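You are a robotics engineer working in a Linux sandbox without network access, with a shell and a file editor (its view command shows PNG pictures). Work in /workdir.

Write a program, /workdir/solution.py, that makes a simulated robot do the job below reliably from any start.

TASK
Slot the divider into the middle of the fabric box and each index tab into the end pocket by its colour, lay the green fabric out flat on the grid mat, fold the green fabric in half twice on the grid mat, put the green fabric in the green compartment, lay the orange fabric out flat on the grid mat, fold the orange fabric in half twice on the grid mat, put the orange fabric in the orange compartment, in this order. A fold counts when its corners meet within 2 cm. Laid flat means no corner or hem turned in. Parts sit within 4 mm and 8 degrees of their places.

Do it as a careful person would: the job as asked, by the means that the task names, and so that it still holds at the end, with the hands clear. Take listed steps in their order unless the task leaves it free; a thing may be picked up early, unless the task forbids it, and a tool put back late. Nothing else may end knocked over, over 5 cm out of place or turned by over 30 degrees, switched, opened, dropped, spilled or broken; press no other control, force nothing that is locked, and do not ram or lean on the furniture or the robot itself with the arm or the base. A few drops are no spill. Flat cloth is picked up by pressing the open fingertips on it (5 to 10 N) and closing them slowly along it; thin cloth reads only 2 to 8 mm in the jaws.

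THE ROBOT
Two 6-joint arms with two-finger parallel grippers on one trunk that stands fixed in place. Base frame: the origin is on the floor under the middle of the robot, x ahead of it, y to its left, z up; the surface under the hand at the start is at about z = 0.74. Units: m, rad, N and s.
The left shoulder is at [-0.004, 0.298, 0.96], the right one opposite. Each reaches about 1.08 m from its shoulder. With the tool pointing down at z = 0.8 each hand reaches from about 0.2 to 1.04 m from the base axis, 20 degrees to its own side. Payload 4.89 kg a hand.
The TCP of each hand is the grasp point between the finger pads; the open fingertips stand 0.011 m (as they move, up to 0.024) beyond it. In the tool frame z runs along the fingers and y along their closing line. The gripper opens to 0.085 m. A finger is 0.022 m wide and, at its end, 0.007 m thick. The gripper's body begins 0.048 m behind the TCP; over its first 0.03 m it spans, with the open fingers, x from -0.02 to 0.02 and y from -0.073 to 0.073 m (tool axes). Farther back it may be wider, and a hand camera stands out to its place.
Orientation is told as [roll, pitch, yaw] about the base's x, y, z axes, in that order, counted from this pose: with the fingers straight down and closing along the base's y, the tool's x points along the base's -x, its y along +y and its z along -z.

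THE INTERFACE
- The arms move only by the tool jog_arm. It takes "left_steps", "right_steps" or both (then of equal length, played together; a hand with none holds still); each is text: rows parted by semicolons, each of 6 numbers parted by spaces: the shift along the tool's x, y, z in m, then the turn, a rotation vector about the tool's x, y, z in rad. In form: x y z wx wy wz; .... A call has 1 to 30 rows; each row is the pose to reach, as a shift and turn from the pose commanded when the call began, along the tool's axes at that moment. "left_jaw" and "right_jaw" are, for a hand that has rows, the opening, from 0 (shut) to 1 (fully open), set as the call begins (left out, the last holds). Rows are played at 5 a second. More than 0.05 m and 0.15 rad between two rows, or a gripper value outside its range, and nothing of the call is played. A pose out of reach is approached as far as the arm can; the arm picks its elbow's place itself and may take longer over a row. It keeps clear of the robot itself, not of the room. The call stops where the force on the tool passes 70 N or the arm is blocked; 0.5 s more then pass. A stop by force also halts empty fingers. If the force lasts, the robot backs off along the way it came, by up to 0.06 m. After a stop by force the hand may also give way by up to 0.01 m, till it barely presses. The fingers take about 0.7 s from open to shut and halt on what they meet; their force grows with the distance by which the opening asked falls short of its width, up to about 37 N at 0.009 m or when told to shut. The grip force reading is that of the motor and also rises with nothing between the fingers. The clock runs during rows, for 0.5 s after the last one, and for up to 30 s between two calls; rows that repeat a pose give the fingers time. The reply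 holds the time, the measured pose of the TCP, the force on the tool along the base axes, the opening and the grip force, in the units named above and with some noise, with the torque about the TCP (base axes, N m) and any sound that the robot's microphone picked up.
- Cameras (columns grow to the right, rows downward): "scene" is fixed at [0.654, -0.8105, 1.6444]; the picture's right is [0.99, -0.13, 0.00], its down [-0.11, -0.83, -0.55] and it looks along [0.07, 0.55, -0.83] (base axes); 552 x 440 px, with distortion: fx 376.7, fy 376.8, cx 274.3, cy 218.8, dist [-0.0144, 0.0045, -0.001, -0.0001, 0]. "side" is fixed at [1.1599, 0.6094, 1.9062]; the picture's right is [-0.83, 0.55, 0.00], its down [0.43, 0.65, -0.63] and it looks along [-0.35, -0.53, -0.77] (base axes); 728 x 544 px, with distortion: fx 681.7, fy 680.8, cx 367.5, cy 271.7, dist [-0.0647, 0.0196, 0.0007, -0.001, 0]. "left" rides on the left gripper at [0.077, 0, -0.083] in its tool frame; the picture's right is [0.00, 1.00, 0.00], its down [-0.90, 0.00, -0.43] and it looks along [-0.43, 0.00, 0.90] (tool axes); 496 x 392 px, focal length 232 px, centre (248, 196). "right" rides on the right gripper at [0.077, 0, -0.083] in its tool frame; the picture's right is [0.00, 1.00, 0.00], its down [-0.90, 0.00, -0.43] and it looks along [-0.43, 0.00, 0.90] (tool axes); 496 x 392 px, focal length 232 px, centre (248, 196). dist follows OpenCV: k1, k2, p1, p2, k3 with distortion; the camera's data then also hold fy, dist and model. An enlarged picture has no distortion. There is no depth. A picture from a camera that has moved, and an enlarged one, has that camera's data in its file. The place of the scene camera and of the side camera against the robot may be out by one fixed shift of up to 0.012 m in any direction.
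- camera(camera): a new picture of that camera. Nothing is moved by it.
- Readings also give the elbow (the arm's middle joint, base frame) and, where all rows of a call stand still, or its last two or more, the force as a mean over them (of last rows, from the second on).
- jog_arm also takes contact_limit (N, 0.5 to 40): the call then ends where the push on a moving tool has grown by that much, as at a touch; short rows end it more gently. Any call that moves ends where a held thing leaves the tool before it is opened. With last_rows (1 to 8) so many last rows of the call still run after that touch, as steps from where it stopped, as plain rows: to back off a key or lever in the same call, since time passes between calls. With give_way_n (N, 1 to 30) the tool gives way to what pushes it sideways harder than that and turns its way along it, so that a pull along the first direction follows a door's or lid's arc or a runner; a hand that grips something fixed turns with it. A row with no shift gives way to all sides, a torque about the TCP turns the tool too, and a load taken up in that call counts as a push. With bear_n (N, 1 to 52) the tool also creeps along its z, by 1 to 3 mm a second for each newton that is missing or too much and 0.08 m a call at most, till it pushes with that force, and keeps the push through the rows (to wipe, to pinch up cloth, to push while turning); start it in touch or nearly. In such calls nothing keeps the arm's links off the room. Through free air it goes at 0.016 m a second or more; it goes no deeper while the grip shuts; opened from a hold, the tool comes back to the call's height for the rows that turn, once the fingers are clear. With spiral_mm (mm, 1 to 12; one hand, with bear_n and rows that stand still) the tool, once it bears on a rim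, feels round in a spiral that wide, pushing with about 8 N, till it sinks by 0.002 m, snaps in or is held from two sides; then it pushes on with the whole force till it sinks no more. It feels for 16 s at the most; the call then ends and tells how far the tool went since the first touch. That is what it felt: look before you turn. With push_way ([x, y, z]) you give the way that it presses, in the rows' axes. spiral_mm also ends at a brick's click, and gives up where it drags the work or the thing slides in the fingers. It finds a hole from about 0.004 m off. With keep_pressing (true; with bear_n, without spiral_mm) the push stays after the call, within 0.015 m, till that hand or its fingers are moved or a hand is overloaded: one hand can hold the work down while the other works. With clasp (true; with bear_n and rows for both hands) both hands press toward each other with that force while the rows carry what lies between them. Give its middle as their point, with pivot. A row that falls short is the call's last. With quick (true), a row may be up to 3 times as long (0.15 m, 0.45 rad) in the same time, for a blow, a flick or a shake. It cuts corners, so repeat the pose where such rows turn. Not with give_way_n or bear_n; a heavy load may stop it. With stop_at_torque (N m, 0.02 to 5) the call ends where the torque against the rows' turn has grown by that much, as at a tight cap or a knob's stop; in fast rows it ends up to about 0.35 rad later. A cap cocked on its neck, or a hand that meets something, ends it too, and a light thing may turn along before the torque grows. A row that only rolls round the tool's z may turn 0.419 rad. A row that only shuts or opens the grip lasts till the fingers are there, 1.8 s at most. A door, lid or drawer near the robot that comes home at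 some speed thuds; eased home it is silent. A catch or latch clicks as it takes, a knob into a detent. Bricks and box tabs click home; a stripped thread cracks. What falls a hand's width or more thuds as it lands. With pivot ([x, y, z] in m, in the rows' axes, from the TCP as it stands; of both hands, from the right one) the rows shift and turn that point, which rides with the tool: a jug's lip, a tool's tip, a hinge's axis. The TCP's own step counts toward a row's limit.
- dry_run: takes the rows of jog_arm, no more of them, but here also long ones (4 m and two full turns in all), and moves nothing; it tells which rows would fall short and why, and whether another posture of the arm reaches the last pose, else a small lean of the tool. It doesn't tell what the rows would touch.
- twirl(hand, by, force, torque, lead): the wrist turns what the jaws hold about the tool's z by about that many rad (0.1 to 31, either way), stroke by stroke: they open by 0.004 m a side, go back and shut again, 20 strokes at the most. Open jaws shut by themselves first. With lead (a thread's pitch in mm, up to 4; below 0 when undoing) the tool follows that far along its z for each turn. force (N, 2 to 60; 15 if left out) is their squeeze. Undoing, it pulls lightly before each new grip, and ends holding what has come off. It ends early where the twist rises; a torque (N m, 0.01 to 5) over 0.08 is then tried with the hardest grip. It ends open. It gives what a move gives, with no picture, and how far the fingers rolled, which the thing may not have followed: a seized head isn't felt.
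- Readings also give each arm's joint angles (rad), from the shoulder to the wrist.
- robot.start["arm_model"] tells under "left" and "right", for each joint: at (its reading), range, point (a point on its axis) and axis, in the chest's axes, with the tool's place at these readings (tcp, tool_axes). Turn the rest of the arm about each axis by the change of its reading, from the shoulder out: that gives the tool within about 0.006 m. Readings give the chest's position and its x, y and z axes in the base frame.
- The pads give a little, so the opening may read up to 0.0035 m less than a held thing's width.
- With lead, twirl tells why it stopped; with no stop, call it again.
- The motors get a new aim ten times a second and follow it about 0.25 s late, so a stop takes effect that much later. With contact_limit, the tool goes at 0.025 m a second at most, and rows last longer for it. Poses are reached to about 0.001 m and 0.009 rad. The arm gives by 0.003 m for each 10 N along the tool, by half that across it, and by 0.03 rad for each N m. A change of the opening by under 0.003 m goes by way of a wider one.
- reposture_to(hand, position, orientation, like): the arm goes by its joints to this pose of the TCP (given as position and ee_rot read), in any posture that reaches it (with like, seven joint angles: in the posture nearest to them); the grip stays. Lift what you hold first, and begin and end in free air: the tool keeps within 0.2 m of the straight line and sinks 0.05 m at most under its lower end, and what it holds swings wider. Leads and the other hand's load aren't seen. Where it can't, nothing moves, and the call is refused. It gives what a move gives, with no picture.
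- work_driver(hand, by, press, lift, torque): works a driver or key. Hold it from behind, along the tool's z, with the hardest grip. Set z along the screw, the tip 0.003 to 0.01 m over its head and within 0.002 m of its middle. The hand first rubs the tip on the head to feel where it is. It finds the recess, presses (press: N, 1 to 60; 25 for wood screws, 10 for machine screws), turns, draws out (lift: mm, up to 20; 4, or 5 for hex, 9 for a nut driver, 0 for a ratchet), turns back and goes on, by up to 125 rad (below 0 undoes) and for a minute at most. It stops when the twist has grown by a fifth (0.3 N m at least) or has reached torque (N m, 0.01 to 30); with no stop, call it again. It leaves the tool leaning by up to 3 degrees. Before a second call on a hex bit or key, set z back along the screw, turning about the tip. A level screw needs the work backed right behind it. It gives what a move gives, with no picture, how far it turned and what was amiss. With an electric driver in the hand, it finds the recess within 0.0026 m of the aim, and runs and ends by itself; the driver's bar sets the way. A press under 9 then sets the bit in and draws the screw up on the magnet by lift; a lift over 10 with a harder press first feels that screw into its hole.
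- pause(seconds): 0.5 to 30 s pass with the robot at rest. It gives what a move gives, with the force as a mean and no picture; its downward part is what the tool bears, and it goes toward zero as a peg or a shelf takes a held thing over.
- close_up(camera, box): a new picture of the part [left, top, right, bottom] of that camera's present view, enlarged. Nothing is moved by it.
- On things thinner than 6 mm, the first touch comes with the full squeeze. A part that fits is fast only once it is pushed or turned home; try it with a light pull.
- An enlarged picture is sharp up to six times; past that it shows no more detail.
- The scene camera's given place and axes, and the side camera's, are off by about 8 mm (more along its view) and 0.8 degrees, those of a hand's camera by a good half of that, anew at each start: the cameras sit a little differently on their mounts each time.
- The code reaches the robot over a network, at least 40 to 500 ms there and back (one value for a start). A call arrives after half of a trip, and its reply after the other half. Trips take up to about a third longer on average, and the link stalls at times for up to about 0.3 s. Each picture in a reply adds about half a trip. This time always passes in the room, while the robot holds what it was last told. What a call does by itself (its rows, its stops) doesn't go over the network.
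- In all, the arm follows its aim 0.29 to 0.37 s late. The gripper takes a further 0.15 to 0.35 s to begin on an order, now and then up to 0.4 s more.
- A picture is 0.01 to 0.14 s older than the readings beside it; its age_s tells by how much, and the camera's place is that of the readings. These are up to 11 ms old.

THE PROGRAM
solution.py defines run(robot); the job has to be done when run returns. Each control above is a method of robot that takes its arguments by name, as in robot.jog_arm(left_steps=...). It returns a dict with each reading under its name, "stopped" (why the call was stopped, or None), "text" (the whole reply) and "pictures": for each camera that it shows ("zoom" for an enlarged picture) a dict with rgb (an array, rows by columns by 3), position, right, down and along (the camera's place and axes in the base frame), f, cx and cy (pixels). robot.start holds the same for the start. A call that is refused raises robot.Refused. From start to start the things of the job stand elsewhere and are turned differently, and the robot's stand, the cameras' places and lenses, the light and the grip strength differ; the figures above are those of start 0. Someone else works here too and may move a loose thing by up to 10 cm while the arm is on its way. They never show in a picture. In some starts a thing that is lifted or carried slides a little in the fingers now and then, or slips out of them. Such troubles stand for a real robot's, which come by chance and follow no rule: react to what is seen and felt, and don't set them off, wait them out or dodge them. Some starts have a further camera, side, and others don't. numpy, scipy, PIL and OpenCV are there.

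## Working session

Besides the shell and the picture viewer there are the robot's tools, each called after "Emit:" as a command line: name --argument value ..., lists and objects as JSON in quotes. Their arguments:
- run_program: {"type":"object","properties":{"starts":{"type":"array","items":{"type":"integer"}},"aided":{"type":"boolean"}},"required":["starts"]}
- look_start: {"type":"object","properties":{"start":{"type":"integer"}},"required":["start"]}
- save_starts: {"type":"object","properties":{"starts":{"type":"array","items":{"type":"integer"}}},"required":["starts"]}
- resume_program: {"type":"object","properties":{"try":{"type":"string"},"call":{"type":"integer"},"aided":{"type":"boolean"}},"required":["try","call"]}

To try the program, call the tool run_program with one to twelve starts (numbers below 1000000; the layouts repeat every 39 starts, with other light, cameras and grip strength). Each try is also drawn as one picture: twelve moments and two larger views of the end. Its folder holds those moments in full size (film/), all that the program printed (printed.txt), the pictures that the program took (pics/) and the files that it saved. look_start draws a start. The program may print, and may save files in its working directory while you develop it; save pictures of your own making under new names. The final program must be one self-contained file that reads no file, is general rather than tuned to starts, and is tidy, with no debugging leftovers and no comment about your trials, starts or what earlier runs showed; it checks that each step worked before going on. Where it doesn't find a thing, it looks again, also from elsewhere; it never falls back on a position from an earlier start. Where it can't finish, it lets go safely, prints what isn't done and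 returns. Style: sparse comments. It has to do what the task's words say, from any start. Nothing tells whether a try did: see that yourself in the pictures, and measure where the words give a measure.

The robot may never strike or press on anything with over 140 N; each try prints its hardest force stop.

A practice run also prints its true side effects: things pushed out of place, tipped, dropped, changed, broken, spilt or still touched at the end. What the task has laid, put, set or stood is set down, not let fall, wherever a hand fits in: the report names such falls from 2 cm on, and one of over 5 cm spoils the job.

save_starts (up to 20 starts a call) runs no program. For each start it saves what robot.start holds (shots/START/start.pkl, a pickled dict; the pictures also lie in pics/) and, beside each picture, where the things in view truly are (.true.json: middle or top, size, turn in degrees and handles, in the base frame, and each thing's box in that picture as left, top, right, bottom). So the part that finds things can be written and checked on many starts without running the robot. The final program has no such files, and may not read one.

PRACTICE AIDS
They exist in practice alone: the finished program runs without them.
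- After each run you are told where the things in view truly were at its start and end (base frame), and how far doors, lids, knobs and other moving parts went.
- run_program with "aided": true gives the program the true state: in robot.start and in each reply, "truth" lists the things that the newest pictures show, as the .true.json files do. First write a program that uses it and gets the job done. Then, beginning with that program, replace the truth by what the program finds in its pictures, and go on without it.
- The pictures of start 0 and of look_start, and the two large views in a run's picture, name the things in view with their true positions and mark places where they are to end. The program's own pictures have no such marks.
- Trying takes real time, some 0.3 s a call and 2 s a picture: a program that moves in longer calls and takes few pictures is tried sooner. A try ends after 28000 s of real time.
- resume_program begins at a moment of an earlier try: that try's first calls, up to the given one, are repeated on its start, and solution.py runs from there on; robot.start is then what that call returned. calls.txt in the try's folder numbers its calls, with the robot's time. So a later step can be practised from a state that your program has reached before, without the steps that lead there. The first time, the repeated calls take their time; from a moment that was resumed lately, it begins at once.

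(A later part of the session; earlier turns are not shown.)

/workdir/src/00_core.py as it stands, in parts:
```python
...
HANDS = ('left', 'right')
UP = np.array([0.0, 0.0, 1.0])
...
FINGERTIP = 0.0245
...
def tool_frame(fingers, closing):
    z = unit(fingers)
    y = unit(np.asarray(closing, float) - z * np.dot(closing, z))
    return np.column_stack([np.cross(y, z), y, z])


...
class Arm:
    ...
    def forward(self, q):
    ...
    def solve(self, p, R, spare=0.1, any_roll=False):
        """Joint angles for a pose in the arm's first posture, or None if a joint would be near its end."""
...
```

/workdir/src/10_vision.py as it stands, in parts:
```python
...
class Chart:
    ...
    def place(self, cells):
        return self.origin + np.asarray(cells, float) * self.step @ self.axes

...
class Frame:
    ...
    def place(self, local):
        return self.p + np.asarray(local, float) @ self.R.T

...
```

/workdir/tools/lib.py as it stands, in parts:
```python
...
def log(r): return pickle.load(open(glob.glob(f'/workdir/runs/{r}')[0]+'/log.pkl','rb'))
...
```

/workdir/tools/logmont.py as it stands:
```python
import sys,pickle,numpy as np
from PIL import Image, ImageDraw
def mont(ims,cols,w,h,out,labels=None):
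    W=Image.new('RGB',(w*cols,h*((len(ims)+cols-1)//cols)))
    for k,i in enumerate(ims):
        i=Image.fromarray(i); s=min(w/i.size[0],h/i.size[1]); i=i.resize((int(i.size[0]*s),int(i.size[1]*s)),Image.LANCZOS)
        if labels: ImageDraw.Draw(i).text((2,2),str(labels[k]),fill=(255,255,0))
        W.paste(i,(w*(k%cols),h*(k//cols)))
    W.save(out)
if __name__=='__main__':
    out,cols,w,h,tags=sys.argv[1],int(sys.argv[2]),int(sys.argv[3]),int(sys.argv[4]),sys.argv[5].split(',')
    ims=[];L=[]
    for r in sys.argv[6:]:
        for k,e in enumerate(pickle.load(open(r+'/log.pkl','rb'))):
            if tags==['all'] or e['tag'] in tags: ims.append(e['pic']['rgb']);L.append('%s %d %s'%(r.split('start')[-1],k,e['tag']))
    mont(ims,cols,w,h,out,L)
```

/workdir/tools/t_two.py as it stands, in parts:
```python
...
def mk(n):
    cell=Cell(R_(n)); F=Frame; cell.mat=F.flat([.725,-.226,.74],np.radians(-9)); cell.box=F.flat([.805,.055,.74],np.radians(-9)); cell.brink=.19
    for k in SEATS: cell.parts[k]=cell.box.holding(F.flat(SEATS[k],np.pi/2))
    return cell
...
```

```bash
cd /workdir; sed -n 274,296p src/38_fitter.py; echo ------; awk '/^import os, pickle/{f=1} f' runs/026_start103/solution.py | sed -n '66,200p'; echo -----; cat runs/026_start103/notes.txt | cut -c1-200 | head -60
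```

```text
    def laying(self, hand, grip):
        """How to turn the hand so that the part comes to lie flat on the mat; None if it cannot."""
        over, options = self.cell.mat.place(LANDING), []
        for yaw, side in itertools.product(np.arange(8) * np.pi / 4, (1, -1)):
            R = turn(yaw * UP) @ tool_frame(self.body.arms['right'].outward(over), side * UP) @ grip.R
            R = turn(unit(np.cross(UP, R[:, 2])) * max(np.arccos(np.clip(-R[2, 2], -1, 1)) - 0.7, 0)) @ R
            if self.reaches(hand, Frame(over - 0.09 * UP, R), 0.13):
                options.append((abs(np.sin(yaw)) + 0.1 * norm(rotvec(self.tool(hand).R.T @ R)), R))
        return min(options, key=lambda option: option[0], default=(0, None))[1]

    def fetch(self, name):
        """Lays a fallen part on the mat by any hold that is to be had; tells whether there is one."""
        start, middle = self.cell.parts[name], PARTS[name].middle
        tip = lambda way: way.frame.place([0, 0, FINGERTIP])
        awkward = lambda way: start.holding(way.frame).R[2, 2] + 3 * norm(tip(way) - middle) + 20 * abs(tip(way)[1]) * (not way.flat)
        for way, hand in itertools.product(sorted(lifts(name), key=awkward), HANDS[::-1]):
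            if (way.flat or start.place(tip(way))[2] > self.cell.mat.p[2] + 0.012) and self.can_take(hand, name, start, way):
                note('fetch', hand, way.width, way.flat, (1000 * (tip(way) - middle)).round())
                grip = self.take(hand, name, start, way)
                self.lift()
                self.set_down(self.laying(hand, grip))
                return True
------
    if folds==0 and not f.is_flat(c) and f.body.now['time']>CAP[0]: raise TimeUp()
RNG=np.random.default_rng(START)
COMBOS=list(itertools.product((7,14,25),(0.034,0.05),(0,1)))
ORDER=list(RNG.permutation(12))*20
STRIPS=[0]
def watch(self,tag,info):
    self.eyes.look('left',self.mat.place(rectangle(0.1,0.15,0.05)[0]+[-0.02,0,0.02]),0.02,tag=tag); LOG[-1]['info']=info
def squeeze(self,grips,force,opening,slow,info):
    body=self.body
    self.press(grips,opening)
    if force!=7: body.stay(grips,4,bear_n=force)
    watch(self,'before',info)
    if slow:
        for o in np.arange(opening-0.009,0.005,-0.009): body.stay(grips,2,o,bear_n=force)
    body.stay(grips,5,0.0,bear_n=force)
    watch(self,'after',info); LOG[-1]['width']=body.width('right')
    note('TRIAL',info['kind'],force,opening,slow,'%.1f'%(1000*body.width('right')),body.force('right').round(1))
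def ends(self,cloth):
    corners=cloth.quad()[0]; sides=(corners+np.roll(corners,1,0))/2
    return (f(sides,key=lambda p:p@self.mat.R[:,1]) for f in (max,min))
def trials(self,cloth):
    A,B=ends(self,cloth); way=unit(B-A); side=np.cross(UP,way)
    for end,sg,lane in ((A,1,.03),(B,-1,.03),(A,1,-.03),(B,-1,-.03)):
        force,opening,slow=COMBOS[ORDER.pop(0)]
        point=end+sg*way*.055+lane*side
        grips=self.choose({'right':(point,way)},lambda _:[])
        if not grips: continue
        squeeze(self,grips,force,opening,slow,dict(kind='end',force=force,opening=opening,slow=slow,point=point,out=-sg*way,colour=self.colour))
        for o in np.linspace(0,opening+.002,3)[1:]: self.body.stay(grips,3,o,bear_n=force)
        self.withdraw()
def turn_over(self,cloth):
    body=self.body; A,B=ends(self,cloth); way=unit(B-A); d=.022; r=norm(B-A)/2-d; M=at_height((A+B)/2,self.mat.p[2])
    mark([(A+way*(d-.017),way)])
    grips=self.choose({'right':(A+way*(d-.017),way)},lambda _:[{'right':(M+r*way,way)}])
    self.press(grips,PLEAT)
    info=dict(kind='turn'); watch(self,'turn0',info)
    for o in (.022,.011,0.):
        step=body.jaws['right']-o; p,R=body.pose('right')
        body.play({'right':[(p+s*way*step/2,R) for s in (.1,.45,.8,1.)]},{'right':o},bear_n=7)
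    note('TURN %.1f'%(1000*body.width('right'))); watch(self,'turn1',info)
    st=lambda a,k=1:{'right':(M-way*r*np.cos(a)+UP*r*.85*np.sin(a),way)}
    self.carry([st(a) for a in np.radians([20,45,70,90])],.08); watch(self,'turn2',info)
    self.carry([st(a) for a in np.radians([110,135])]+[{'right':(M+way*(r+.004)+.03*UP,way)}],.08); watch(self,'turn3',info)
    self.carry([{'right':(M+way*(r-.002)+.007*UP,way)}],.06); watch(self,'turn4',info)
    self.let_go()
_pinch=Fabric.pinch
def pinch(self,grips):
    if not getattr(self,'special',None) or not grips: return _pinch(self,grips)
    (force,opening,slow),self.special=self.special,None
    info=dict(kind='middle',force=force,opening=opening,slow=slow,point=grips['right'].point,out=grips['right'].inward,colour=self.colour)
    squeeze(self,grips,force,opening,slow,info)
    self.body.sweep({'right':[raised(self.body.pose('right'),.04+force*.0003)]},.1); watch(self,'lifted',info); self.eyes.look('right',tag='own')
    self.check_hold()
Fabric.pinch=pinch
_fold=Fabric.fold
def fold(self,cloth,folds):
    if folds==0: return _fold(self,cloth,folds)
    STRIPS[0]+=1
    if (STRIPS[0]+START)%3==0: return turn_over(self,cloth)
    trials(self,cloth); cloth=self.survey(cloth.middle); mark(1,'folds')
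    self.special=[(14,.034,0),(25,.034,0),(14,.034,1),(25,.034,1)][RNG.integers(4)]
    return _fold(self,cloth,folds)
Fabric.fold=fold
def chain(robot):
    CAP[0]=720
    cell=Cell(robot); cell.find_mat(); f=Fitter(cell)
    views=cell.overview(); cell.find_box(views); f.locate('brown',views)
    for colour in ('green','orange'): Fabric(cell,colour).put_away()
    note('ALL DONE')
    for colour in ('green','orange')*3:
        if cell.body.now['time']>CAP[0]-120: break
        fab=Fabric(cell,colour); fab.tried(fab.fetch_back,fab.look_in().middle); cell.find_heap=lambda c:cell.mat.p
        fab.put_away()
def run(robot):
    try: chain(robot)
    except TimeUp: note('TIME UP')
    except Exception: note(traceback.format_exc())
    savelog()
-----
[5 10 #0] table 0.7396
[14 24 #5] mat [ 0.7254 -0.2242  0.7396] -8.699650572593006 [ 0.0035 -0.0001 -0.0054 -0.0092  0.0075 -0.0103] 0.19024292385721034 {'right': array([1.1967, 1.1133, 1.0406]), 'left': array([1.3555, 1.28
[18 32 #7] box [0.8036 0.0574 0.7398] -8.7 0.78
[22 43 #9] inspect brown [np.float64(0.99), np.float64(0.14), np.float64(0.21), np.float64(0.43)] (array([ 1.0009, -0.228 ,  0.7772]), np.float64(108.6), array([-0., -0.,  1.]))
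[22 43 #9] inspect green [np.float64(0.97), np.float64(0.14), np.float64(0.35), np.float64(0.26)] (array([ 0.9752, -0.29  ,  0.7718]), np.float64(109.5), array([0., 0., 1.]))
[22 43 #9] inspect orange [np.float64(0.98), np.float64(0.43), np.float64(0.12), np.float64(0.19)] (array([ 0.9429, -0.1945,  0.7714]), np.float64(108.6), array([-0.,  0.,  1.]))
[32 62 #14] cloth 0.0159
[32 62 #14] pair 1.24/1.24 n1  -1.0 t0.4 [-0.11 -0.2 ]e0.52 [-0.05 -0.33]C0.44
[36 73 #14] closed 1.5 2.1
[39 83 #14] taut 0.166 0.044 2.0
[56 110 #17] cloth 0.0376
[56 110 #17] pair 2.28/2.28 n1 hem 1.0 t0.4 [-0.04  0.03]d0.61 [0.1  0.02]C0.98
[60 124 #17] closed 1.6 1.5
[63 131 #17] taut 0.114 0.009 1.9
[79 161 #20] cloth 0.0453 [73.  6. 29. 24. 18. 20.] 
[79 161 #20] pair 2.51/2.51 n1 hem -1.0 t0.2 [-0.09  0.03]C0.87 [-0.03 -0.1 ]C1.00
[83 173 #20] closed 1.8 1.3
[86 180 #20] taut 0.133 0.021 0.5
[102 207 #23] cloth 0.0465 [74. -6. 29. 24. 30. 30.] 
[102 207 #23] pair 2.73/2.73 n1 hem -1.0 t0.2 [-0.11 -0.06]C0.96 [ 0.08 -0.06]C0.92
[106 219 #23] closed 1.5 1.5
[109 228 #23] taut 0.185 0.023 1.6
[126 260 #26] cloth 0.0584 [ 6. -3.  6.  3. 14.  9.] 
[126 260 #26] flaw [-0.08  0.11] 9 0
[136 278 #26] flaw [ 0.04 -0.07] 9 0
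[152 303 #29] cloth 0.0590 [ 5. -1.  5.  3.  9.  7.] FLAT
[152 303 #29] shift [-0.036  0.001] 0.07
[163 319 #32] cloth 0.0589 [ 6. -1.  5.  3.  7.  7.] FLAT
[167 334 #32] closed 1.9 1.9
[179 353 #35] FOLD1 green [118. 122.] [ 5.  7. 10. 12.] True
[185 362 #37] TRIAL end 7 0.034 0 2.4 [-1.2  0.3  8.7]
[199 383 #39] TRIAL end 7 0.05 1 2.4 [-0.1  2.1  7. ]
[209 402 #41] TRIAL end 25 0.05 0 3.2 [-0.9 -1.8 25.8]
[225 434 #43] TRIAL end 14 0.05 1 8.7 [ 0.6  0.7 12.7]
[244 464 #48] TRIAL middle 25 0.034 1 7.3 [-0.6  0.1 26.2]
[245 467 #48] OFF right 0.0117 0.004 None
[258 484 #53] FOLD2 green [174. 123. 127. 113. 118.] [ 2. 16. 14. 22.] False
[258 484 #53] pair 0.83/0.97 n7 hem 1.0 t0.4 [-0.1   0.04]d0.10 [0.01 0.06]d0.15
[262 502 #53] closed 3.4 0.2
[267 514 #53] TROUBLE the pinch missed the green fabric
[273 525 #56] cloth 0.0165
[273 525 #56] hang [-0.08 -0.  ] 0.65 True
[277 534 #56] closed 2.9
[296 570 #59] cloth 0.0215
[296 570 #59] pair 1.44/1.60 n7 hem 1.0 t0.2 [-0.14 -0.01]C0.47 [-0.02 -0.13]C0.52
[300 588 #59] closed 4.7 2.0
[303 596 #59] taut 0.157 0.010 2.1
[319 626 #62] cloth 0.0237
[319 626 #62] pair 1.92/1.92 n1 hem -1.0 t0.0 [-0.    0.12]C0.70 [ 0.06 -0.06]C0.68
[323 638 #62] closed 1.6 2.4
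[326 646 #62] taut 0.219 0.043 1.4
[343 682 #65] cloth 0.0305
[343 682 #65] pair 2.19/2.19 n1 hem 1.0 t0.0 [0. 0.]C0.95 [-0.08 -0.15]C0.78
[347 693 #65] closed 1.3 1.7
[350 699 #65] taut 0.170 0.005 2.4
[366 726 #68] cloth 0.0238
[366 726 #68] TIME UP
```

```bash
cd /workdir; cat src/dev2.py; cat tools/lib.py; sed -n 1,140p src/10_vision.py
```

```text
def park_pose(b,h):
    base=b.arms[h].base
    return np.array([0.50,0.12 if h=='left' else -0.50,1.05]),TOOL_DOWN
def setup(robot):
    b=Body(robot); BODY.append(b); e=Eyes(b)
    mat=spot_mat(list(e.first.values()))
    shots=[]
    for h in HANDS:
        other=HANDS[h=='left']; out=b.arms[h].outward(mat.p); side=np.cross(UP,out)
        plan=[(35,0,0,.40),(38,-22,-75,.33),(25,15,70,.36),(55,0,0,.34)] if h=='left' else [(5,0,0,.42),(15,60,-80,.33),(25,0,150,.34),(15,-70,80,.36)]
        for k,(tilt,az,roll,dist) in enumerate(plan):
            d=-UP*np.cos(np.radians(tilt))+turn(UP*np.radians(az))@out*np.sin(np.radians(tilt))
            p,R=e.aimed(h,mat.p,d,dist,turn(UP*np.radians(roll))@side)
            if b.arms[h].solve(p,R) is None: note('unreachable',h,k); continue
            b.sweep({h:[(p,R)],other:[park_pose(b,other)]} if k==0 else {h:[(p,R)]}); b.wait(0.5)
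            v=e.look(h,tag='cal')
            if k==0:
                mat=spot_mat([v]) or mat; v.white=e.white[h]=table_white(v,mat)
            shots.append((h,v))
    t=time.process_time()
    mat,seats=calibrate(shots,mat); e.seats=seats
    note('mat',mat.p,np.degrees(bearing(mat.R[:,0])),seats,time.process_time()-t)
    for c in e.fixed: e.white[c]=table_white(e.first[c],mat)
    return b,e,mat
def peek(b,e,h,point,d,dist,size,tag,closing=None):
    if closing is None: closing=np.cross(UP,b.arms[h].outward(point))
    for c in (closing,-closing):
        p,R=e.aimed(h,point,d,dist,c)
        if b.arms[h].solve(p,R) is not None: break
    else: note('peek unreachable',tag); return
    b.move(h,p,R,jaw=0.085)
    return e.look(h,[point],size,tag=tag)
def quad(C):
    box=cv2.boxPoints(cv2.minAreaRect(C[:,:2].astype(np.float32)))
    return np.c_[box,np.full(4,C[0,2])]
_play=Body.play
def play(self,paths,jaws=None,**o):
    r=_play(self,paths,jaws,**o)
    for h,pa in paths.items():
        p,R=self.pose(h); dp=norm(p-pa[-1][0]); dr=norm(rotvec(R.T@pa[-1][1]))
        if 'contact_limit' not in o and (r or ((dp>0.008 or dr>0.04) and 'bear_n' not in o)): note('OFF',h,'%.4f %.3f'%(dp,dr),r)
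    return r
Body.play=play
def quick_setup(robot):
    b=Body(robot); BODY.append(b); e=Eyes(b); mat=Frame.flat([.725,-.226,.74],np.radians(-9))
    for c in e.fixed: e.white[c]=table_white(e.first[c],mat)
    shots=[]; h='right'; out=b.arms[h].outward(mat.p); side=np.cross(UP,out)
    for k,(tilt,az,roll,dist) in enumerate([(5,0,0,.42),(15,60,-80,.33),(15,-70,80,.36)]):
        d=-UP*np.cos(np.radians(tilt))+turn(UP*np.radians(az))@out*np.sin(np.radians(tilt))
        p,R=e.aimed(h,mat.p,d,dist,turn(UP*np.radians(roll))@side)
        b.sweep({h:[(p,R)],'left':[park_pose(b,'left')]})
        v=e.look(h,tag='cal')
        if k==0: v.white=e.white[h]=table_white(v,mat)
        v.white=e.white[h]; shots.append((h,v))
    mat,seats=calibrate(shots,mat); e.seats.update(seats); mat.p[2]=0.74
    return b,e,mat
def mark(x,key='grips'):
    for e in LOG[::-1]:
        if e['tag']=='survey': e[key]=x; break
import glob,sys,pickle,os
sys.path.insert(0,'/workdir/tools')
from logmont import mont
for f in sorted(glob.glob('/workdir/src/[0-9]*.py')): exec(compile(open(f).read(),f,'exec'))
np.set_printoptions(precision=4,suppress=True,linewidth=200)
def start(s): return pickle.load(open(f'/workdir/shots/{s}/start.pkl','rb'))
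def log(r): return pickle.load(open(glob.glob(f'/workdir/runs/{r}')[0]+'/log.pkl','rb'))
def thing(tr,name):
    for t in tr or []:
        if t["name"]==name: return t
def asview(e):
    v=View.__new__(View); v.__dict__.update(e['view']); v.known={}
    if 'tool' in e['view']: v.tool=Frame(*e['view']['tool'])
    return v
def draw_mask(v,m,c=(255,255,0)):
    im=v.rgb.copy() if isinstance(v,View) else v
    cv2.drawContours(im,cv2.findContours(m.astype(np.uint8),cv2.RETR_LIST,cv2.CHAIN_APPROX_NONE)[0],-1,c,1); return im
MATF=Frame.flat([.725,-.226,.742],np.radians(-9))
def draw_cloth(v,c,crop=True):
    px=v.project(c.chart.points).astype(np.float32); im=cv2.remap(v.rgb,px,None,cv2.INTER_LINEAR)
    for p,h in zip(c.chart.cell(c.edge),c.hem): cv2.circle(im,tuple(int(round(x)) for x in p),0,(255,255,0) if h else (255,0,255),-1)
    for k in c.corners:
        a,b=(tuple(int(x) for x in c.chart.cell(q)) for q in (k.tip,k.tip+0.03*k.inward)); cv2.line(im,a,b,(255,0,0),2)
    for h in c.hems():
        idx=(h.corner.index+h.sense*np.arange(15,int(h.length*1000),6))%len(c.edge)
        for i in idx:
            p,a,n=c.spot(i); cv2.circle(im,tuple(int(x) for x in c.chart.cell(p+n*(0.008 if h.sense>0 else 0.012))),1,(0,255,255) if h.end else (255,255,255),-1)
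        a,b=(tuple(int(x) for x in c.chart.cell(q)) for q in (h.corner.tip,h.corner.tip+0.02*h.corner.side(h.sense))); cv2.line(im,a,b,(0,0,255) if h.sense>0 else (0,0,0),2)
    im=im[::-1].copy()
    for k in c.corners:
        x,y=c.chart.cell(k.tip+0.04*k.inward); cv2.putText(im,'%.2f/%d'%(k.merit,k.missing*1000),(int(x)-30,im.shape[0]-int(y)),0,0.45,(255,255,255),2); cv2.putText(im,'%.2f/%d'%(k.merit,k.missing*1000),(int(x)-30,im.shape[0]-int(y)),0,0.45,(0,0,0),1)
    if crop:
        x,y=c.chart.cell(c.middle); y=im.shape[0]-y; r=190
        im=cv2.getRectSubPix(im,(2*r,2*r),(float(x),float(y)))
    return im
def colour_of(v):
    ch=Chart(MATF.p,(.13,.13),.003); return max(('green','orange'),key=lambda c:ch.draw(v,dyed(v,c)).sum())
note=mark=report=truly=lambda *a,**k:None


# ---------------------------------------------------------------- pictures

class View:
    """A picture with its camera's place; R's columns are the picture's right, down and along."""

    def __init__(self, picture, white=None):
        self.rgb = picture['rgb']
        self.p = np.array(picture['position'], float)
        self.R = Rotation.from_matrix(np.column_stack([picture[k] for k in ('right', 'down', 'along')])).as_matrix()
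        self.f = np.array([picture['f'], picture.get('fy') or picture['f']], float)
        self.centre = np.array([picture['cx'], picture['cy']], float) - 0.5
        self.dist = np.zeros(5) if picture.get('dist') is None else np.array(picture['dist'], float)
        self.size = np.array(self.rgb.shape[1::-1])
        self.white = np.ones(3) if white is None else white
        self.known = {}

    def move_to(self, frame):
        self.p, self.R = frame.p, frame.R

    def project(self, points):
        d = (np.asarray(points, float) - self.p) @ self.R
        xy = d[..., :2] / np.maximum(d[..., 2:], 1e-3)
        if self.dist.any():
            r2 = np.minimum((xy ** 2).sum(-1, keepdims=True), 1.5)
            xy = xy * (1 + self.dist[0] * r2 + self.dist[1] * r2 ** 2)
        return xy * self.f + self.centre

    def rays(self, pixels):
        xy = (np.asarray(pixels, float) - self.centre) / self.f
        r2 = (xy ** 2).sum(-1, keepdims=True)
        xy = xy / (1 + self.dist[0] * r2 + self.dist[1] * r2 ** 2)
        d = np.concatenate([xy, np.ones_like(r2)], -1) @ self.R.T
        return d / np.linalg.norm(d, axis=-1, keepdims=True)

    def on_plane(self, pixels, z):
        d = self.rays(pixels)
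        return self.p + d * (z - self.p[2]) / np.minimum(d[..., 2:], -1e-3)

    def inside(self, pixels, margin=0):
        return ((pixels >= margin) & (pixels <= self.size - 1 - margin)).all(-1)

    def scale(self, point):
        """Pixels per metre at a point."""
        return self.f[0] / max((point - self.p) @ self.R[:, 2], 0.02)

    def tones(self, blur=0.8):
        """Log ratios red/green and blue/green after white balance, and the brightness."""
        rgb = cv2.GaussianBlur(self.rgb.astype(np.float32), (0, 0), blur) / self.white.astype(np.float32)
        log = np.log(rgb + 4)
        return log[..., 0] - log[..., 1], log[..., 2] - log[..., 1], rgb.mean(-1)


def sample(image, pixels, order=1):
    return ndimage.map_coordinates(image, [pixels[..., 1], pixels[..., 0]], order=order, mode='nearest')


def disc(radius):
    return cv2.getStructuringElement(cv2.MORPH_ELLIPSE, (2 * max(int(round(radius)), 1) + 1,) * 2)


def morph(mask, operation, radius):
    return cv2.morphologyEx(mask.astype(np.uint8), operation, disc(radius)) > 0


def blobs(mask, least=1):
    """The connected patches of a mask, largest first."""
    n, labels, stats, _ = cv2.connectedComponentsWithStats(mask.astype(np.uint8))
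    order = 1 + np.argsort(-stats[1:, cv2.CC_STAT_AREA])
    return [labels == i for i in order[:12] if stats[i, cv2.CC_STAT_AREA] >= least]


def outline(mask):
    contours = cv2.findContours(mask.astype(np.uint8), cv2.RETR_EXTERNAL, cv2.CHAIN_APPROX_NONE)[0]
    return max(contours, key=len)[:, 0].astype(float)


class Chart:
    """A level map of part of the table, with its first axis along the columns."""

    def __init__(self, centre, half, step, angle=0.0):
        self.step, self.axes = step, np.array([heading(angle), heading(angle + np.pi / 2)])
        self.origin = centre - np.asarray(half) @ self.axes
        columns, rows = (int(2 * h / step) + 1 for h in half)
        self.points = self.place(np.stack(np.meshgrid(np.arange(columns), np.arange(rows)), -1))

    def place(self, cells):
        return self.origin + np.asarray(cells, float) * self.step @ self.axes

    def cell(self, points):
        return (points - self.origin) @ self.axes.T / self.step

    def draw(self, view, image):
        """The image as it lies on the map; zero where the view does not reach."""
        pixels = view.project(self.points).astype(np.float32)
        return cv2.remap(image.astype(np.float32), pixels, None, cv2.INTER_LINEAR)


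def relief(views, chart, heights):
    """The height over each cell of a chart at which the views agree best, and how much they still differ there."""
    size = chart.points.shape[1::-1]
    cells = np.float32([[0, 0], [size[0], 0], size, [0, size[1]]])
    inks, costs = [], []
    for view in views:
        mm = view.scale(chart.points.mean((0, 1))) / 1000
        ink = np.log(view.rgb[..., ::2].astype(np.float32) + 8)
        ink = cv2.GaussianBlur(ink, (0, 0), 0.7 * mm) - cv2.GaussianBlur(ink, (0, 0), 3 * mm)
        inks.append(ink / np.sqrt(cv2.GaussianBlur((ink ** 2).sum(-1), (0, 0), 4 * mm) + 0.0004)[..., None])
    for z in heights:
        maps = [cv2.getPerspectiveTransform(cells, np.float32(view.project(chart.place(cells) + z * UP))) for view in views]
        laid = [cv2.warpPerspective(ink, M, size, flags=cv2.INTER_LINEAR | cv2.WARP_INVERSE_MAP) for ink, M in zip(inks, maps)]
        spread = sum((a - b) ** 2 for a, b in itertools.combinations(laid, 2)) / len(laid) ** 2
        costs.append(cv2.GaussianBlur(spread[..., 0] + spread[..., 1], (0, 0), 0.0035 / chart.step))
    costs = np.array(costs)
    best = np.clip((costs + np.float32(np.abs(heights))[:, None, None]).argmin(0), 1, len(heights) - 2)
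    below, cost, above = (np.take_along_axis(costs, best[None] + k, 0)[0] for k in (-1, 0, 1))
    shift = np.clip(0.5 * (below - above) / np.maximum(below - 2 * cost + above, 1e-6), -1, 1)
    return heights[best] + shift * (heights[1] - heights[0]), cost


def find_edges(view, image, points, tangents, reach, signs=None):
    """Searches across projected edges for the steepest step; gives pixels, normals and steepness.

    With signs, the image's first layer has to rise in their direction, and any others sharpen the search."""
    pixels = view.project(points)
    along = view.project(points + 1e-4 * tangents) - pixels
    along /= np.maximum(np.linalg.norm(along, axis=1, keepdims=True), 1e-9)
    normals = along[:, ::-1] * [1, -1]
    if signs is not None:
        normals *= np.sign(((view.project(points + 1e-4 * signs) - pixels) * normals).sum(1, keepdims=True) + 1e-12)
    offsets = np.arange(-np.ceil(reach) - 2, np.ceil(reach) + 2.1, 0.5)
    lines = pixels[:, None] + offsets[:, None] * normals[:, None]
    layers = image.reshape(image.shape[:2] + (-1,)).transpose(2, 0, 1)
    profile = np.array([sum(sample(layer, lines + k * along[:, None]) for k in (-2, 0, 2)) / 3 for layer in layers])
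    slope = ndimage.gaussian_filter1d(profile, 2.0, axis=2, order=1, mode='nearest') * 2
    if signs is None or len(layers) == 1:
        slope = np.linalg.norm(slope, axis=0) if signs is None else slope[0]
    else:
        slope = ndimage.gaussian_filter1d(slope[0], 3.0, mode='nearest') * np.sqrt(np.linalg.norm(slope[1:], axis=0))
```

```bash
cd /workdir; grep -A1 -h "TURN" runs/026_*/notes.txt | cut -c1-150; echo; grep -h FOLD1 runs/02[568]_*/notes.txt | awk '{$1="";$2="";$3="";$4="";print}' | tr '\n' ';' | cut -c1-3500; cd tools; cat > t_z.py <<'E'
from lib import *
L=log('026_start103')
for i,e in enumerate(L):
    if e['tag'] in('before','after'):
        r=e['read']; print(i,e['tag'],e['info']['force'],e['info']['opening'],'%.1f'%((r['right_position'][2]-0.7396-FINGERTIP)*1000),r['right_wrist_force'],r['right_moment'],r['right_gripper_width'])
print([t for t in L[35-1]['truth'] if 'fabric' in t['name']])
E
python3 t_z.py
```

```text
[306 713 #64] TURN 1.7
[321 737 #71] FOLD2 green [176. 124. 115. 118. 132.] [ 6. 13. 14. 31.] True
--
[141 282 #33] TURN 1.7
[156 300 #40] FOLD2 green [225. 122. 168. 120. 149.] [-0. 85. 20. 26.] False
--
[114 232 #27] TURN 2.6
[129 248 #34] FOLD2 green [170. 123. 118. 122. 118.] [ 2.  4.  5. 31.] True
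--
[328 655 #70] TURN 1.7
[343 673 #77] FOLD2 orange [202. 122. 158. 123. 136.] [ 0. 43. 15. 30.] False
--
[143 283 #34] TURN 3.7
[158 300 #41] FOLD2 green [201. 123. 156. 134. 125.] [-4. 51. 14. 30.] False
--
[101 233 #24] TURN 2.0
[116 252 #31] FOLD2 green [172. 121. 128. 119. 120.] [ 4.  6.  4. 30.] True

    green [113. 105.] [ 6. 7. 15. 12.] True;    green [120. 119.] [ 5. 5. 5. 14.] True;    green [120. 118.] [ 2. 3. 6. 13.] True;    green [118. 119.] [ 6. 4. 5. 11.] True;    green [120. 120.] [ 6. 0. 6. 10.] True;    green [120. 120.] [ 5. 0. 4. 10.] True;    green [120. 121.] [10. 1. 4. 10.] True;    green [121. 120.] [7. 1. 4. 9.] True;    green [116. 112.] [ 7. 5. 4. 18.] True;    green [122. 110.] [ 5. 1. 4. 12.] True;    green [116. 118.] [ 7. 5. 3. 11.] True;    green [110. 118.] [ 4. 2. 7. 16.] True;    green [118. 133.] [ 6. 12. 14. 12.] True;    green [118. 119.] [ 1. 5. 4. 10.] True;    green [112. 120.] [ 3. 4. 10. 14.] True;    green [121. 111.] [ 6. 3. 3. 13.] True;    green [117. 122.] [ 4. 4. 7. 11.] True;    green [121. 123.] [ 3. -1. 6. 9.] True;    orange [122. 114.] [ 5. 4. 5. 16.] True;    orange [118. 103.] [ 7. 2. 12. 21.] True;    green [112. 121.] [ 5. 2. 7. 15.] True;    green [113. 116.] [ 4. 1. 5. 13.] True;    green [116. 117.] [ 4. 3. 6. 14.] True;    green [112. 120.] [ 4. 2. 5. 14.] True;    green [117. 109.] [ 5. 1. 4. 19.] True;    green [127. 112.] [ 6. 5. 6. 15.] True;    green [127. 112.] [ 5. 5. 6. 15.] True;    green [127. 112.] [ 6. 5. 6. 15.] True;    green [127. 112.] [ 6. 6. 6. 15.] True;    green [127. 112.] [ 6. 5. 6. 15.] True;    green [127. 112.] [ 6. 5. 6. 15.] True;    green [127. 112.] [ 6. 5. 6. 15.] True;    green [127. 112.] [ 6. 5. 6. 15.] True;    green [127. 112.] [ 5. 5. 6. 15.] True;    green [127. 112.] [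 5. 5. 6. 15.] True;    green [127. 112.] [ 5. 6. 6. 15.] True;    green [127. 112.] [ 6. 5. 6. 15.] True;    green [127. 112.] [ 6. 5. 6. 15.] True;    green [127. 112.] [ 6. 5. 6. 15.] True;    green [127. 112.] [ 6. 5. 6. 15.] True;    green [127. 112.] [ 6. 5. 6. 15.] True;    green [127. 112.] [ 5. 5. 6. 15.] True;    green [127. 112.] [ 6. 5. 6. 15.] True;    green [127. 112.] [ 5. 5. 6. 15.] True;    green [127. 112.] [ 6. 5. 6. 15.] True;    green [127. 112.] [ 6. 5. 6. 15.] True;    green [127. 112.] [ 5. 5. 6. 15.] True;    green [127. 112.] [ 5. 5. 6. 15.] True;    green [127. 112.] [ 6. 5. 6. 15.] True;    green [127. 112.] [ 5. 5. 6. 15.] True;    green [127. 112.] [ 5. 5. 6. 15.] True;    green [127. 112.] [ 6. 5. 6. 15.] True;    green [127. 112.] [ 6. 5. 6. 16.] True;    green [127. 112.] [ 6. 5. 6. 15.] True;    green [127. 112.] [ 6. 5. 6. 15.] True;    green [127. 112.] [ 5. 5. 6. 15.] True;    green [127. 112.] [ 5. 5. 6. 15.] True;    green [127. 112.] [ 5. 5. 6. 15.] True;    green [127. 112.] [ 6. 5. 6. 15.] True;    green [127. 112.] [ 6. 5. 6. 15.] True;    green [127. 112.] [ 6. 5. 6. 15.] True;    green [127. 112.] [ 5. 5. 6. 15.] True;    green [127. 112.] [ 6. 5. 6. 15.] True;    green [127. 112.] [ 6. 5. 6. 15.] True;    green [127. 112.] [ 6. 5. 6. 15.] True;    green [127. 112.] [ 5. 5. 6. 15.] True;    green [127. 112.] [ 5. 5. 6. 15.] True;    green [127. 112.] [ 5. 5. 6. 15.] True;    green [127. 112.] [ 5. 5. 6. 15.] True;    green [127. 112.] [ 6. 5. 6. 15.] True;    green [127. 112.] [ 6. 5. 6. 15.] True;    green [127. 112.] [ 6. 6. 6. 16.] True;    green [127. 112.] [ 5. 5. 6. 15.] True;    green [127. 112.] [ 6. 5. 6. 15.] True;    green [127. 112.] [ 6. 5. 6. 15.] True;    green [127. 112.] [ 5. 5. 6. 15.] True;    green [127. 112.]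 [ 6. 5. 6. 15.] True;    green [127. 112.] [ 5. 5. 6. 15.] True;    green [127. 112.] [ 6. 5. 6. 15.] True;    green [127. 112.] [ 6. 5. 6. 15.] True;    green [127. 112.] [ 6. 5. 6. 15.] True;    green [1
35 before 7 0.034 0.3 [-2.8, -0.6, 9.9] [-0.03, 0.07, -0.01] 0.0341
36 after 7 0.034 1.4 [-1.2, 0.3, 8.7] [0.0, 0.08, 0.01] 0.0024
37 before 7 0.05 -2.0 [-3.2, 0.2, 10.6] [0.04, 0.02, 0.0] 0.0508
38 after 7 0.05 1.3 [-0.1, 2.1, 7.0] [0.0, 0.0, 0.0] 0.0024
39 before 25 0.05 -2.3 [-2.9, -1.6, 24.3] [-0.12, 0.1, 0.01] 0.0518
40 after 25 0.05 1.2 [-0.9, -1.8, 25.8] [-0.05, 0.1, 0.03] 0.0032
41 before 14 0.05 -2.1 [-1.3, -0.1, 13.3] [-0.14, 0.07, -0.03] 0.0507
42 after 14 0.05 1.5 [0.6, 0.7, 12.7] [0.01, 0.07, 0.01] 0.0087
46 before 25 0.034 0.2 [-2.5, -0.4, 23.6] [-0.02, 0.13, 0.01] 0.0354
47 after 25 0.034 1.5 [-0.6, 0.1, 26.2] [0.0, 0.09, 0.01] 0.0073
[{'name': 'green fabric', 'centre': [0.712, -0.225, 0.743], 'corners': [[0.659, -0.098, 0.749], [0.649, -0.344, 0.751], [0.767, -0.339, 0.752], [0.781, -0.104, 0.74]], 'top_z': 0.754}, {'name': 'orange fabric', 'centre': [0.807, -0.548, 0.756], 'corners': [[0.801, -0.457, 0.744], [0.727, -0.656, 0.74], [0.771, -0.671, 0.741], [0.866, -0.476, 0.745]], 'top_z': 0.792}, {'name': 'fabric box', 'centre': [0.805, 0.055, 0.765], 'size': [0.18, 0.367, 0.05], 'yaw': -99.0, 'tilt': 0, 'foot_top_z': [0.74, 0.79]}]
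```

```bash
cd /workdir; cp -r src /tmp/src_1250; cat tools/t_two.py | head -20; cat tools/fakerun.py; grep -h "\] mat " runs/02[78]_*/notes.txt | sed 's/{.*//' | awk '{print $(NF)}' | tr '\n' ' ' | cut -c1-600; grep -n "def table_edge" -A22 src/10_vision.py; grep -n "class Eyes" -A45 src/10_vision.py
```

```text
from lib import *
note=mark=lambda *a,**k:None
class R_:
    def __init__(s,n): s.start=start(n)
def mk(n):
    cell=Cell(R_(n)); F=Frame; cell.mat=F.flat([.725,-.226,.74],np.radians(-9)); cell.box=F.flat([.805,.055,.74],np.radians(-9)); cell.brink=.19
    for k in SEATS: cell.parts[k]=cell.box.holding(F.flat(SEATS[k],np.pi/2))
    return cell
if __name__=='__main__':
  cell=mk(0); f=Fabric(cell,'green'); b=cell.body
  print(b.arms['left'].hand_length, b.arms['left'].points)
  for half in (.047,.04):
    for ang in np.radians([-90,-75,-60,-45,-30,0,30,45,60,75,90]):
        E=f.on_mat(-.02,0,ang); out=[]
        for tilt in (0,.1,.2,.3,.38,.5):
            best=-1
            for sides in itertools.product((1,-1),repeat=2):
                P={h:E.place([0,v,0]) for h,v in zip(HANDS,(half,-half))}; poses={}
                for sd,h in zip(sides,HANDS):
                    away=-np.sign((P[h]-E.p)@leaning(sd*E.R[:,0])[:,0]); poses[h]=Grip(b.arms[h],P[h],E.R[:,0],sd,tilt*away).start()
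import sys,os; sys.path.insert(0,'/workdir/tools')
from fake import *
os.makedirs('/tmp/fk',exist_ok=True); os.chdir('/tmp/fk')
for n in map(int,sys.argv[1:]):
    if os.path.exists('notes.txt'): os.remove('notes.txt')
    G={}; exec(compile(open('/workdir/solution.py').read(),'sol','exec'),G); G['START']=n
    f=Fake(n); f.green=n%2==0; f._n=7
    f.scenes=[(-.06,-.26,1,.05,.05,1) if f.green else (.1,-.33,-1.3,.05,.05,1),(-.03,-.02,.78 if n%4<2 else 2.36,.122,.122,0),(0,0,.5+n,.122,.122,.2),(.05,.0,.15,.122,.122,1),(0,0,.15,.122,.122,1),(-.02,.0,.1,.061,.122,1),(-.07 if f.green else .06,.02,0,.061,.061,1)]
    cell=G['Cell'](f); F=G['Frame']; cell.mat=F.flat([.725,-.226,.74],np.radians(-9)); cell.box=F.flat([.805,.055,.74],np.radians(-9)); cell.brink=.19
    for k in G['SEATS']: cell.parts[k]=cell.box.holding(F.flat(G['SEATS'][k],np.pi/2))
    cell.racks={'brown':F.flat([.97,-.267,.746],np.radians(-123))}
    cell.find_box=lambda v=():None
    fab=G['Fabric'](cell,'green' if f.green else 'orange')
    sh=fab.centre
    def shift(c):
        sh(c); f.k+=f.k==3
    fab.centre=shift
    ir=fab.iron
    def iron(c):
        k=f.k; ir(c); f.k=k
    fab.iron=iron
    cnt=[0]
    class C:
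        def __init__(s,v,c,fl): s.middle=fl.p; s.sides=np.zeros(2); s.fill=1.; cnt[0]+=1
        def is_neat(s): return True
    R=G['Contents']; G['Contents']=lambda *a:(R(*a),C(*a))[1]
    try:
        fab.put_away(); fab.fetch_back(fab.floor().p)
    except Exception:
        import traceback; traceback.print_exc()
    print(os.popen("grep -v -E 'closed|pull' notes.txt | cut -c1-200 | head -50").read())
0.19044470503835786 0.1903750837679555 0.18921019809664713 0.1906447596049554 0.18960049679530838 0.1894027591308316 0.18965963074839973 0.19013891896751628 0.18977681578361585 0.18939890000206144 0.18989299685571026 0.19028015383786126 0.18921732779965456 0.19016115712289194 0.1894109010981266 0.18984834073713108 0.1898499989835063 0.18924414353038965 0.18979977749167753 0.19020492348273105 0.1901191519442037 0.1895606399593736 0.18992795126986836 0.1897431570701803 
263:def table_edge(views, mat):
264-    """How far the table's near edge is from the middle of the mat; None if it is not close to the mat."""
265-    points = mat.place([[-MAT[0] / 2 - 0.055, v, 0] for v in np.linspace(-0.15, 0.15, 31)])
266-    along, inward, gaps = np.tile(mat.R[:, 1], (31, 1)), np.tile(mat.R[:, 0], (31, 1)), []
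267-    for view in views:
268-        found, _, steep = find_edges(view, np.sqrt(view.tones()[2]), points, along, 0.045 * view.scale(points[15]), inward)
269-        gaps.extend(-mat.local(view.on_plane(found[steep > 0.15], mat.p[2]))[:, 0])
270-    agreeing = max(([gap for gap in gaps if abs(gap - some) < 0.003] for some in gaps), key=len, default=[])
271-    return float(np.median(agreeing)) if len(agreeing) > 15 else None
272-
273-
274-class Eyes:
275-    """Takes pictures and corrects them for colour cast and for the hand cameras' seats."""
276-
277-    def __init__(self, body):
278-        self.body = body
279-        self.first = {name: View(picture) for name, picture in body.now['pictures'].items()}
280-        self.fixed = [name for name in self.first if name not in HANDS]
281-        self.white = {}
282-        self.seats = {hand: np.zeros(6) for hand in HANDS}
283-        self.mounts = {hand: Frame(*body.pose(hand)).relative(self.first[hand]) for hand in HANDS}
284-
285-    def look(self, camera, points=None, margin=0.02):
274:class Eyes:
275-    """Takes pictures and corrects them for colour cast and for the hand cameras' seats."""
276-
277-    def __init__(self, body):
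278-        self.body = body
279-        self.first = {name: View(picture) for name, picture in body.now['pictures'].items()}
280-        self.fixed = [name for name in self.first if name not in HANDS]
281-        self.white = {}
282-        self.seats = {hand: np.zeros(6) for hand in HANDS}
283-        self.mounts = {hand: Frame(*body.pose(hand)).relative(self.first[hand]) for hand in HANDS}
284-
285-    def look(self, camera, points=None, margin=0.02):
286-        """A new picture, enlarged to what lies round the given points."""
287-        view, box = copy.copy(self.first[camera]), None
288-        if camera in HANDS:
289-            view.move_to(Frame(*self.body.pose(camera)).holding(self.mounts[camera]).nudged(self.seats[camera]))
290-        if points is not None:
291-            pixels, pad = view.project(points), margin * view.scale(np.mean(points, axis=0))
292-            low, high = pixels.min(0) - pad, pixels.max(0) + pad
293-            size = np.minimum(np.maximum(high - low, view.size / 6), view.size)
294-            corner = np.clip((low + high - size) / 2, 0, view.size - size)
295-            box = [int(v) for v in np.r_[corner, corner + size]] if (size < 0.9 * view.size).all() else None
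296-        robot = self.body.robot
297-        reply = robot.camera(camera=camera) if box is None else robot.close_up(camera=camera, box=box)
298-        view = View(next(iter(reply['pictures'].values())), self.white.get(camera))
299-        if camera in HANDS:
300-            view.move_to(Frame(view.p, view.R).nudged(self.seats[camera]))
301-        return view
302-
303-    def aimed(self, hand, target, direction, distance, closing):
304-        """The tool's pose at which its camera sees a target from a distance, clear of the fingers."""
305-        R = tool_frame(direction, closing) @ turn([0.0, 0.2, 0.0])
306-        return target - unit(direction) * distance - R @ self.mounts[hand].p, R
```

```bash
cd /workdir/tools; cat > t_br.py <<'E'
from t_two import *
cell=mk(0); b=cell.body; M=cell.mat; u=M.R[:,0]
print(b.arms['right'].limits.round(2).tolist(), b.arms['right'].hand_length)
for hand in HANDS:
  for v in (-.05,0.05):
    for side in (1,-1):
        print(hand,v,side)
        for lam,uu,z in ((90,-.24,-.02),(75,-.24,-.01),(60,-.23,0),(75,-.2,0),(30,-.09,.1),(-20,.02,.01),(-45,.02,.01),(-60,.02,.01)):
            l=np.radians(lam); f=np.sin(l)*u-np.cos(l)*UP; R=tool_frame(f,side*(np.cos(l)*u+np.sin(l)*UP)); p=M.place([uu,v,z])-FINGERTIP*f
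            q=b.arms[hand].solve(p,R,spare=-1)
            print('   ',lam,None if q is None else (q.round(2),b.arms[hand].solve(p,R) is not None,b.arms[hand].forward(q)[2][3].round(2)))
E
python3 t_br.py; cat fake.py | head -70
```

```text
[[-2.97, 2.97], [-1.66, 1.95], [0.03, 2.86], [-1.15, 4.76], [-2.97, 2.97], [-3.05, 3.05]] 0.2421188400007536
left -0.05 1
    90 (array([ 1.11,  1.57,  1.04,  4.19,  2.52, -1.57]), True, array([ 0.33, -0.14,  0.62]))
    75 (array([ 1.1 ,  1.33,  1.36,  3.83,  2.47, -1.23]), True, array([ 0.32, -0.1 ,  0.71]))
    60 (array([ 1.05,  1.13,  1.51,  3.46,  2.31, -1.01]), True, array([ 0.34, -0.08,  0.8 ]))
    75 (array([ 1.05,  1.33,  1.3 ,  3.8 ,  2.42, -1.26]), True, array([ 0.36, -0.11,  0.72]))
    30 (array([ 0.82,  0.94,  1.12,  2.48,  1.88, -0.98]), True, array([ 0.53, -0.09,  1.03]))
    -20 None
    -45 None
    -60 None
left -0.05 -1
    90 (array([1.11, 1.57, 1.04, 4.19, 2.52, 1.57]), True, array([ 0.33, -0.14,  0.62]))
    75 (array([1.1 , 1.33, 1.36, 3.83, 2.47, 1.91]), True, array([ 0.32, -0.1 ,  0.71]))
    60 (array([1.05, 1.13, 1.51, 3.46, 2.31, 2.13]), True, array([ 0.34, -0.08,  0.8 ]))
    75 (array([1.05, 1.33, 1.3 , 3.8 , 2.42, 1.88]), True, array([ 0.36, -0.11,  0.72]))
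    30 (array([0.82, 0.94, 1.12, 2.48, 1.88, 2.16]), True, array([ 0.53, -0.09,  1.03]))
    -20 None
    -45 None
    -60 None
left 0.05 1
    90 (array([ 1.  ,  1.48,  1.39,  4.44,  2.41, -1.57]), True, array([ 0.34, -0.03,  0.62]))
    75 (array([ 0.99,  1.27,  1.64,  4.1 ,  2.36, -1.29]), True, array([0.33, 0.  , 0.71]))
    60 (array([ 0.94,  1.06,  1.78,  3.72,  2.23, -1.11]), True, array([0.34, 0.02, 0.8 ]))
    75 (array([ 0.93,  1.26,  1.59,  4.06,  2.32, -1.32]), True, array([ 0.36, -0.  ,  0.72]))
    30 (array([ 0.71,  0.79,  1.41,  2.66,  1.83, -1.08]), True, array([0.53, 0.01, 1.03]))
    -20 None
    -45 None
    -60 None
left 0.05 -1
    90 (array([1.  , 1.48, 1.39, 4.44, 2.41, 1.57]), True, array([ 0.34, -0.03,  0.62]))
    75 (array([0.99, 1.27, 1.64, 4.1 , 2.36, 1.85]), True, array([0.33, 0.  , 0.71]))
    60 (array([0.94, 1.06, 1.78, 3.72, 2.23, 2.03]), True, array([0.34, 0.02, 0.8 ]))
    75 (array([0.93, 1.26, 1.59, 4.06, 2.32, 1.82]), True, array([ 0.36, -0.  ,  0.72]))
    30 (array([0.71, 0.79, 1.41, 2.66, 1.83, 2.06]), True, array([0.53, 0.01, 1.03]))
    -20 None
    -45 None
    -60 None
right -0.05 1
    90 (array([ 0.45,  1.56,  2.08, -1.07,  2.17,  1.57]), False, array([ 0.27, -0.31,  0.62]))
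    75 (array([ 0.43,  1.39,  2.31, -1.33,  2.13,  1.74]), False, array([ 0.25, -0.33,  0.7 ]))
    60 (array([0.35, 1.13, 2.47, 4.59, 2.01, 1.84]), True, array([ 0.25, -0.34,  0.79]))
    75 (array([0.35, 1.32, 2.28, 4.88, 2.05, 1.71]), False, array([ 0.28, -0.33,  0.71]))
    30 (array([0.1 , 0.38, 2.2 , 3.09, 1.7 , 1.8 ]), True, array([ 0.42, -0.38,  1.02]))
    -20 (array([-0.01,  0.89,  1.19,  1.74,  1.52,  1.71]), True, array([ 0.73, -0.42,  1.03]))
    -45 (array([-0.03,  1.26,  0.51,  0.99,  1.48,  1.66]), True, array([ 0.85, -0.43,  1.01]))
    -60 None
right -0.05 -1
    90 (array([ 0.45,  1.56,  2.08, -1.07,  2.17, -1.57]), False, array([ 0.27, -0.31,  0.62]))
    75 (array([ 0.43,  1.39,  2.31, -1.33,  2.13, -1.4 ]), False, array([ 0.25, -0.33,  0.7 ]))
    60 (array([ 0.35,  1.13,  2.47,  4.59,  2.01, -1.3 ]), True, array([ 0.25, -0.34,  0.79]))
    75 (array([ 0.35,  1.32,  2.28,  4.88,  2.05, -1.43]), False, array([ 0.28, -0.33,  0.71]))
    30 (array([ 0.1 ,  0.38,  2.2 ,  3.09,  1.7 , -1.34]), True, array([ 0.42, -0.38,  1.02]))
    -20 (array([-0.01,  0.89,  1.19,  1.74,  1.52, -1.43]), True, array([ 0.73, -0.42,  1.03]))
    -45 (array([-0.03,  1.26,  0.51,  0.99,  1.48, -1.48]), True, array([ 0.85, -0.43,  1.01]))
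    -60 None
right 0.05 1
    90 (array([0.7 , 1.47, 1.88, 4.92, 2.43, 1.57]), False, array([ 0.31, -0.19,  0.62]))
    75 (array([0.68, 1.27, 2.13, 4.59, 2.37, 1.85]), True, array([ 0.29, -0.22,  0.71]))
    60 (array([0.61, 1.02, 2.29, 4.21, 2.22, 2.02]), True, array([ 0.3 , -0.24,  0.8 ]))
    75 (array([0.6 , 1.24, 2.1 , 4.55, 2.3 , 1.81]), True, array([ 0.32, -0.23,  0.72]))
    30 (array([0.3 , 0.47, 2.03, 2.98, 1.79, 1.97]), True, array([ 0.46, -0.29,  1.02]))
    -20 (array([0.12, 0.98, 1.02, 1.66, 1.48, 1.83]), True, array([ 0.76, -0.33,  1.03]))
    -45 None
    -60 None
right 0.05 -1
    90 (array([ 0.7 ,  1.47,  1.88,  4.92,  2.43, -1.57]), False, array([ 0.31, -0.19,  0.62]))
    75 (array([ 0.68,  1.27,  2.13,  4.59,  2.37, -1.29]), True, array([ 0.29, -0.22,  0.71]))
    60 (array([ 0.61,  1.02,  2.29,  4.21,  2.22, -1.12]), True, array([ 0.3 , -0.24,  0.8 ]))
    75 (array([ 0.6 ,  1.24,  2.1 ,  4.55,  2.3 , -1.33]), True, array([ 0.32, -0.23,  0.72]))
    30 (array([ 0.3 ,  0.47,  2.03,  2.98,  1.79, -1.17]), True, array([ 0.46, -0.29,  1.02]))
    -20 (array([ 0.12,  0.98,  1.02,  1.66,  1.48, -1.31]), True, array([ 0.76, -0.33,  1.03]))
    -45 None
    -60 None
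"""Kinematics-only stand-in, to catch plain coding errors before a real try."""
from lib import *
class Fake:
    class Refused(Exception): pass
    def __init__(s,n=0):
        s.start=start(n); s.r=dict(s.start); s._n=0; s.b=Body(s); s.mount=Eyes(s.b).mounts; s.scenes=[]; s.k=0; s.minroom=1
    def jog_arm(s,**k):
        s._n+=1; s.r=dict(s.r); n=0; s.b.now=s.r; allp={h:[s.b.pose(h)] for h in HANDS}
        for h in HANDS:
            if h+'_steps' not in k: continue
            rows=np.array([r.split() for r in k[h+'_steps'].split(';')],float); n=len(rows); assert n<=30
            s.b.now=s.r; p,R=s.b.pose(h); last=(p,R); lq=np.array(s.b.now[h+'_joint angles'])[[0,1,3,4,5,6]]
            for r in rows:
                P,Q=p+R@r[:3],R@turn(r[3:]); m=3 if k.get('quick') else 1
                assert norm(P-last[0])<=.05*m and norm(rotvec(last[1].T@Q))<=.15*m,(h,'step',norm(P-last[0]),norm(rotvec(last[1].T@Q)))
                q=s.b.arms[h].solve(P,Q,spare=0.0)
                if q is None: print('  UNREACHABLE',s._n,h,P)
                else:
                    if np.abs(q-lq)[:5].max()>.8: print('  JUMP',s._n,h,lq,q)
                    lq=q; pts=s.b.arms[h].forward(q)[2]
                    if pts[3:,2].min()<.87: print('  LOW WRIST',s._n,h,pts[3:].round(2).tolist())
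                last=(P,Q); allp[h].append(last)
            s.r[h+'_position']=[round(float(x),5) for x in P]; s.r[h+'_ee_rot']=[round(float(x),5) for x in Rotation.from_matrix(Q@TOOL_DOWN).as_euler('xyz')]; s.r[h+'_joint angles']=list(np.insert(lq,2,0))
            if h+'_jaw' in k:
                if k[h+'_jaw']>0 and s.r[h+'_gripper_width']<.003: s.pending=True
                s.r[h+'_gripper_width']=max(k[h+'_jaw']*.085,.002)
        rm=[s.b.room({h:allp[h][min(i,len(allp[h])-1)] for h in HANDS}) for i in range(0,n+1,2)]; rm=[x for x in rm if x>-1]
        if rm and min(rm)<0.015: print('  ROOM',s._n,round(min(rm),3))
        if getattr(s,'pending',0): s.k+=1; s.pending=False
        s.r['time']+=n/5+.8; return s.r
    def pause(s,seconds): s._n+=1; s.r['time']+=seconds+.5; return s.r
    def camera(s,camera): return s.close_up(camera,None)
    def close_up(s,camera,box):
        s._n+=1; pic=dict(s.start['pictures'][camera]); s.b.now=s.r
        if camera in HANDS:
            F=Frame(*s.b.pose(camera)).holding(s.mount[camera]); pic.update(position=F.p,right=F.R[:,0],down=F.R[:,1],along=F.R[:,2])
        v=View(pic); px=np.stack(np.meshgrid(np.arange(v.size[0]),np.arange(v.size[1])),-1); M=Frame.flat([.725,-.226,.74],np.radians(-9))
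        l=M.local(v.on_plane(px,.74)); im=np.full(pic['rgb'].shape,150,np.uint8)
        im[(np.abs(l[...,0])<.16)&(np.abs(l[...,1])<.175)]=(70,105,150)
        if s.scenes and s._n>6:
            u,w,a,hu,hv,cut=s.scenes[min(s.k+(camera=='left' and s.r['right_gripper_width']<.003),len(s.scenes)-1)]; c=Frame.flat([u,w,0],a).local(l)
            m=(np.abs(c[...,0])<hu)&(np.abs(c[...,1])<hv)&(c[...,0]+c[...,1]>-cut)
            im[m]=(70,120,70) if s.green else (170,95,55); im[m&((c[...,0]+hu)%.018>.009)&((c[...,0]+hu)%.018<.014)&(c[...,0]<hu-.008)]=150
        pic['rgb']=cv2.GaussianBlur(im,(0,0),.6); return dict(pictures={camera:pic})
```

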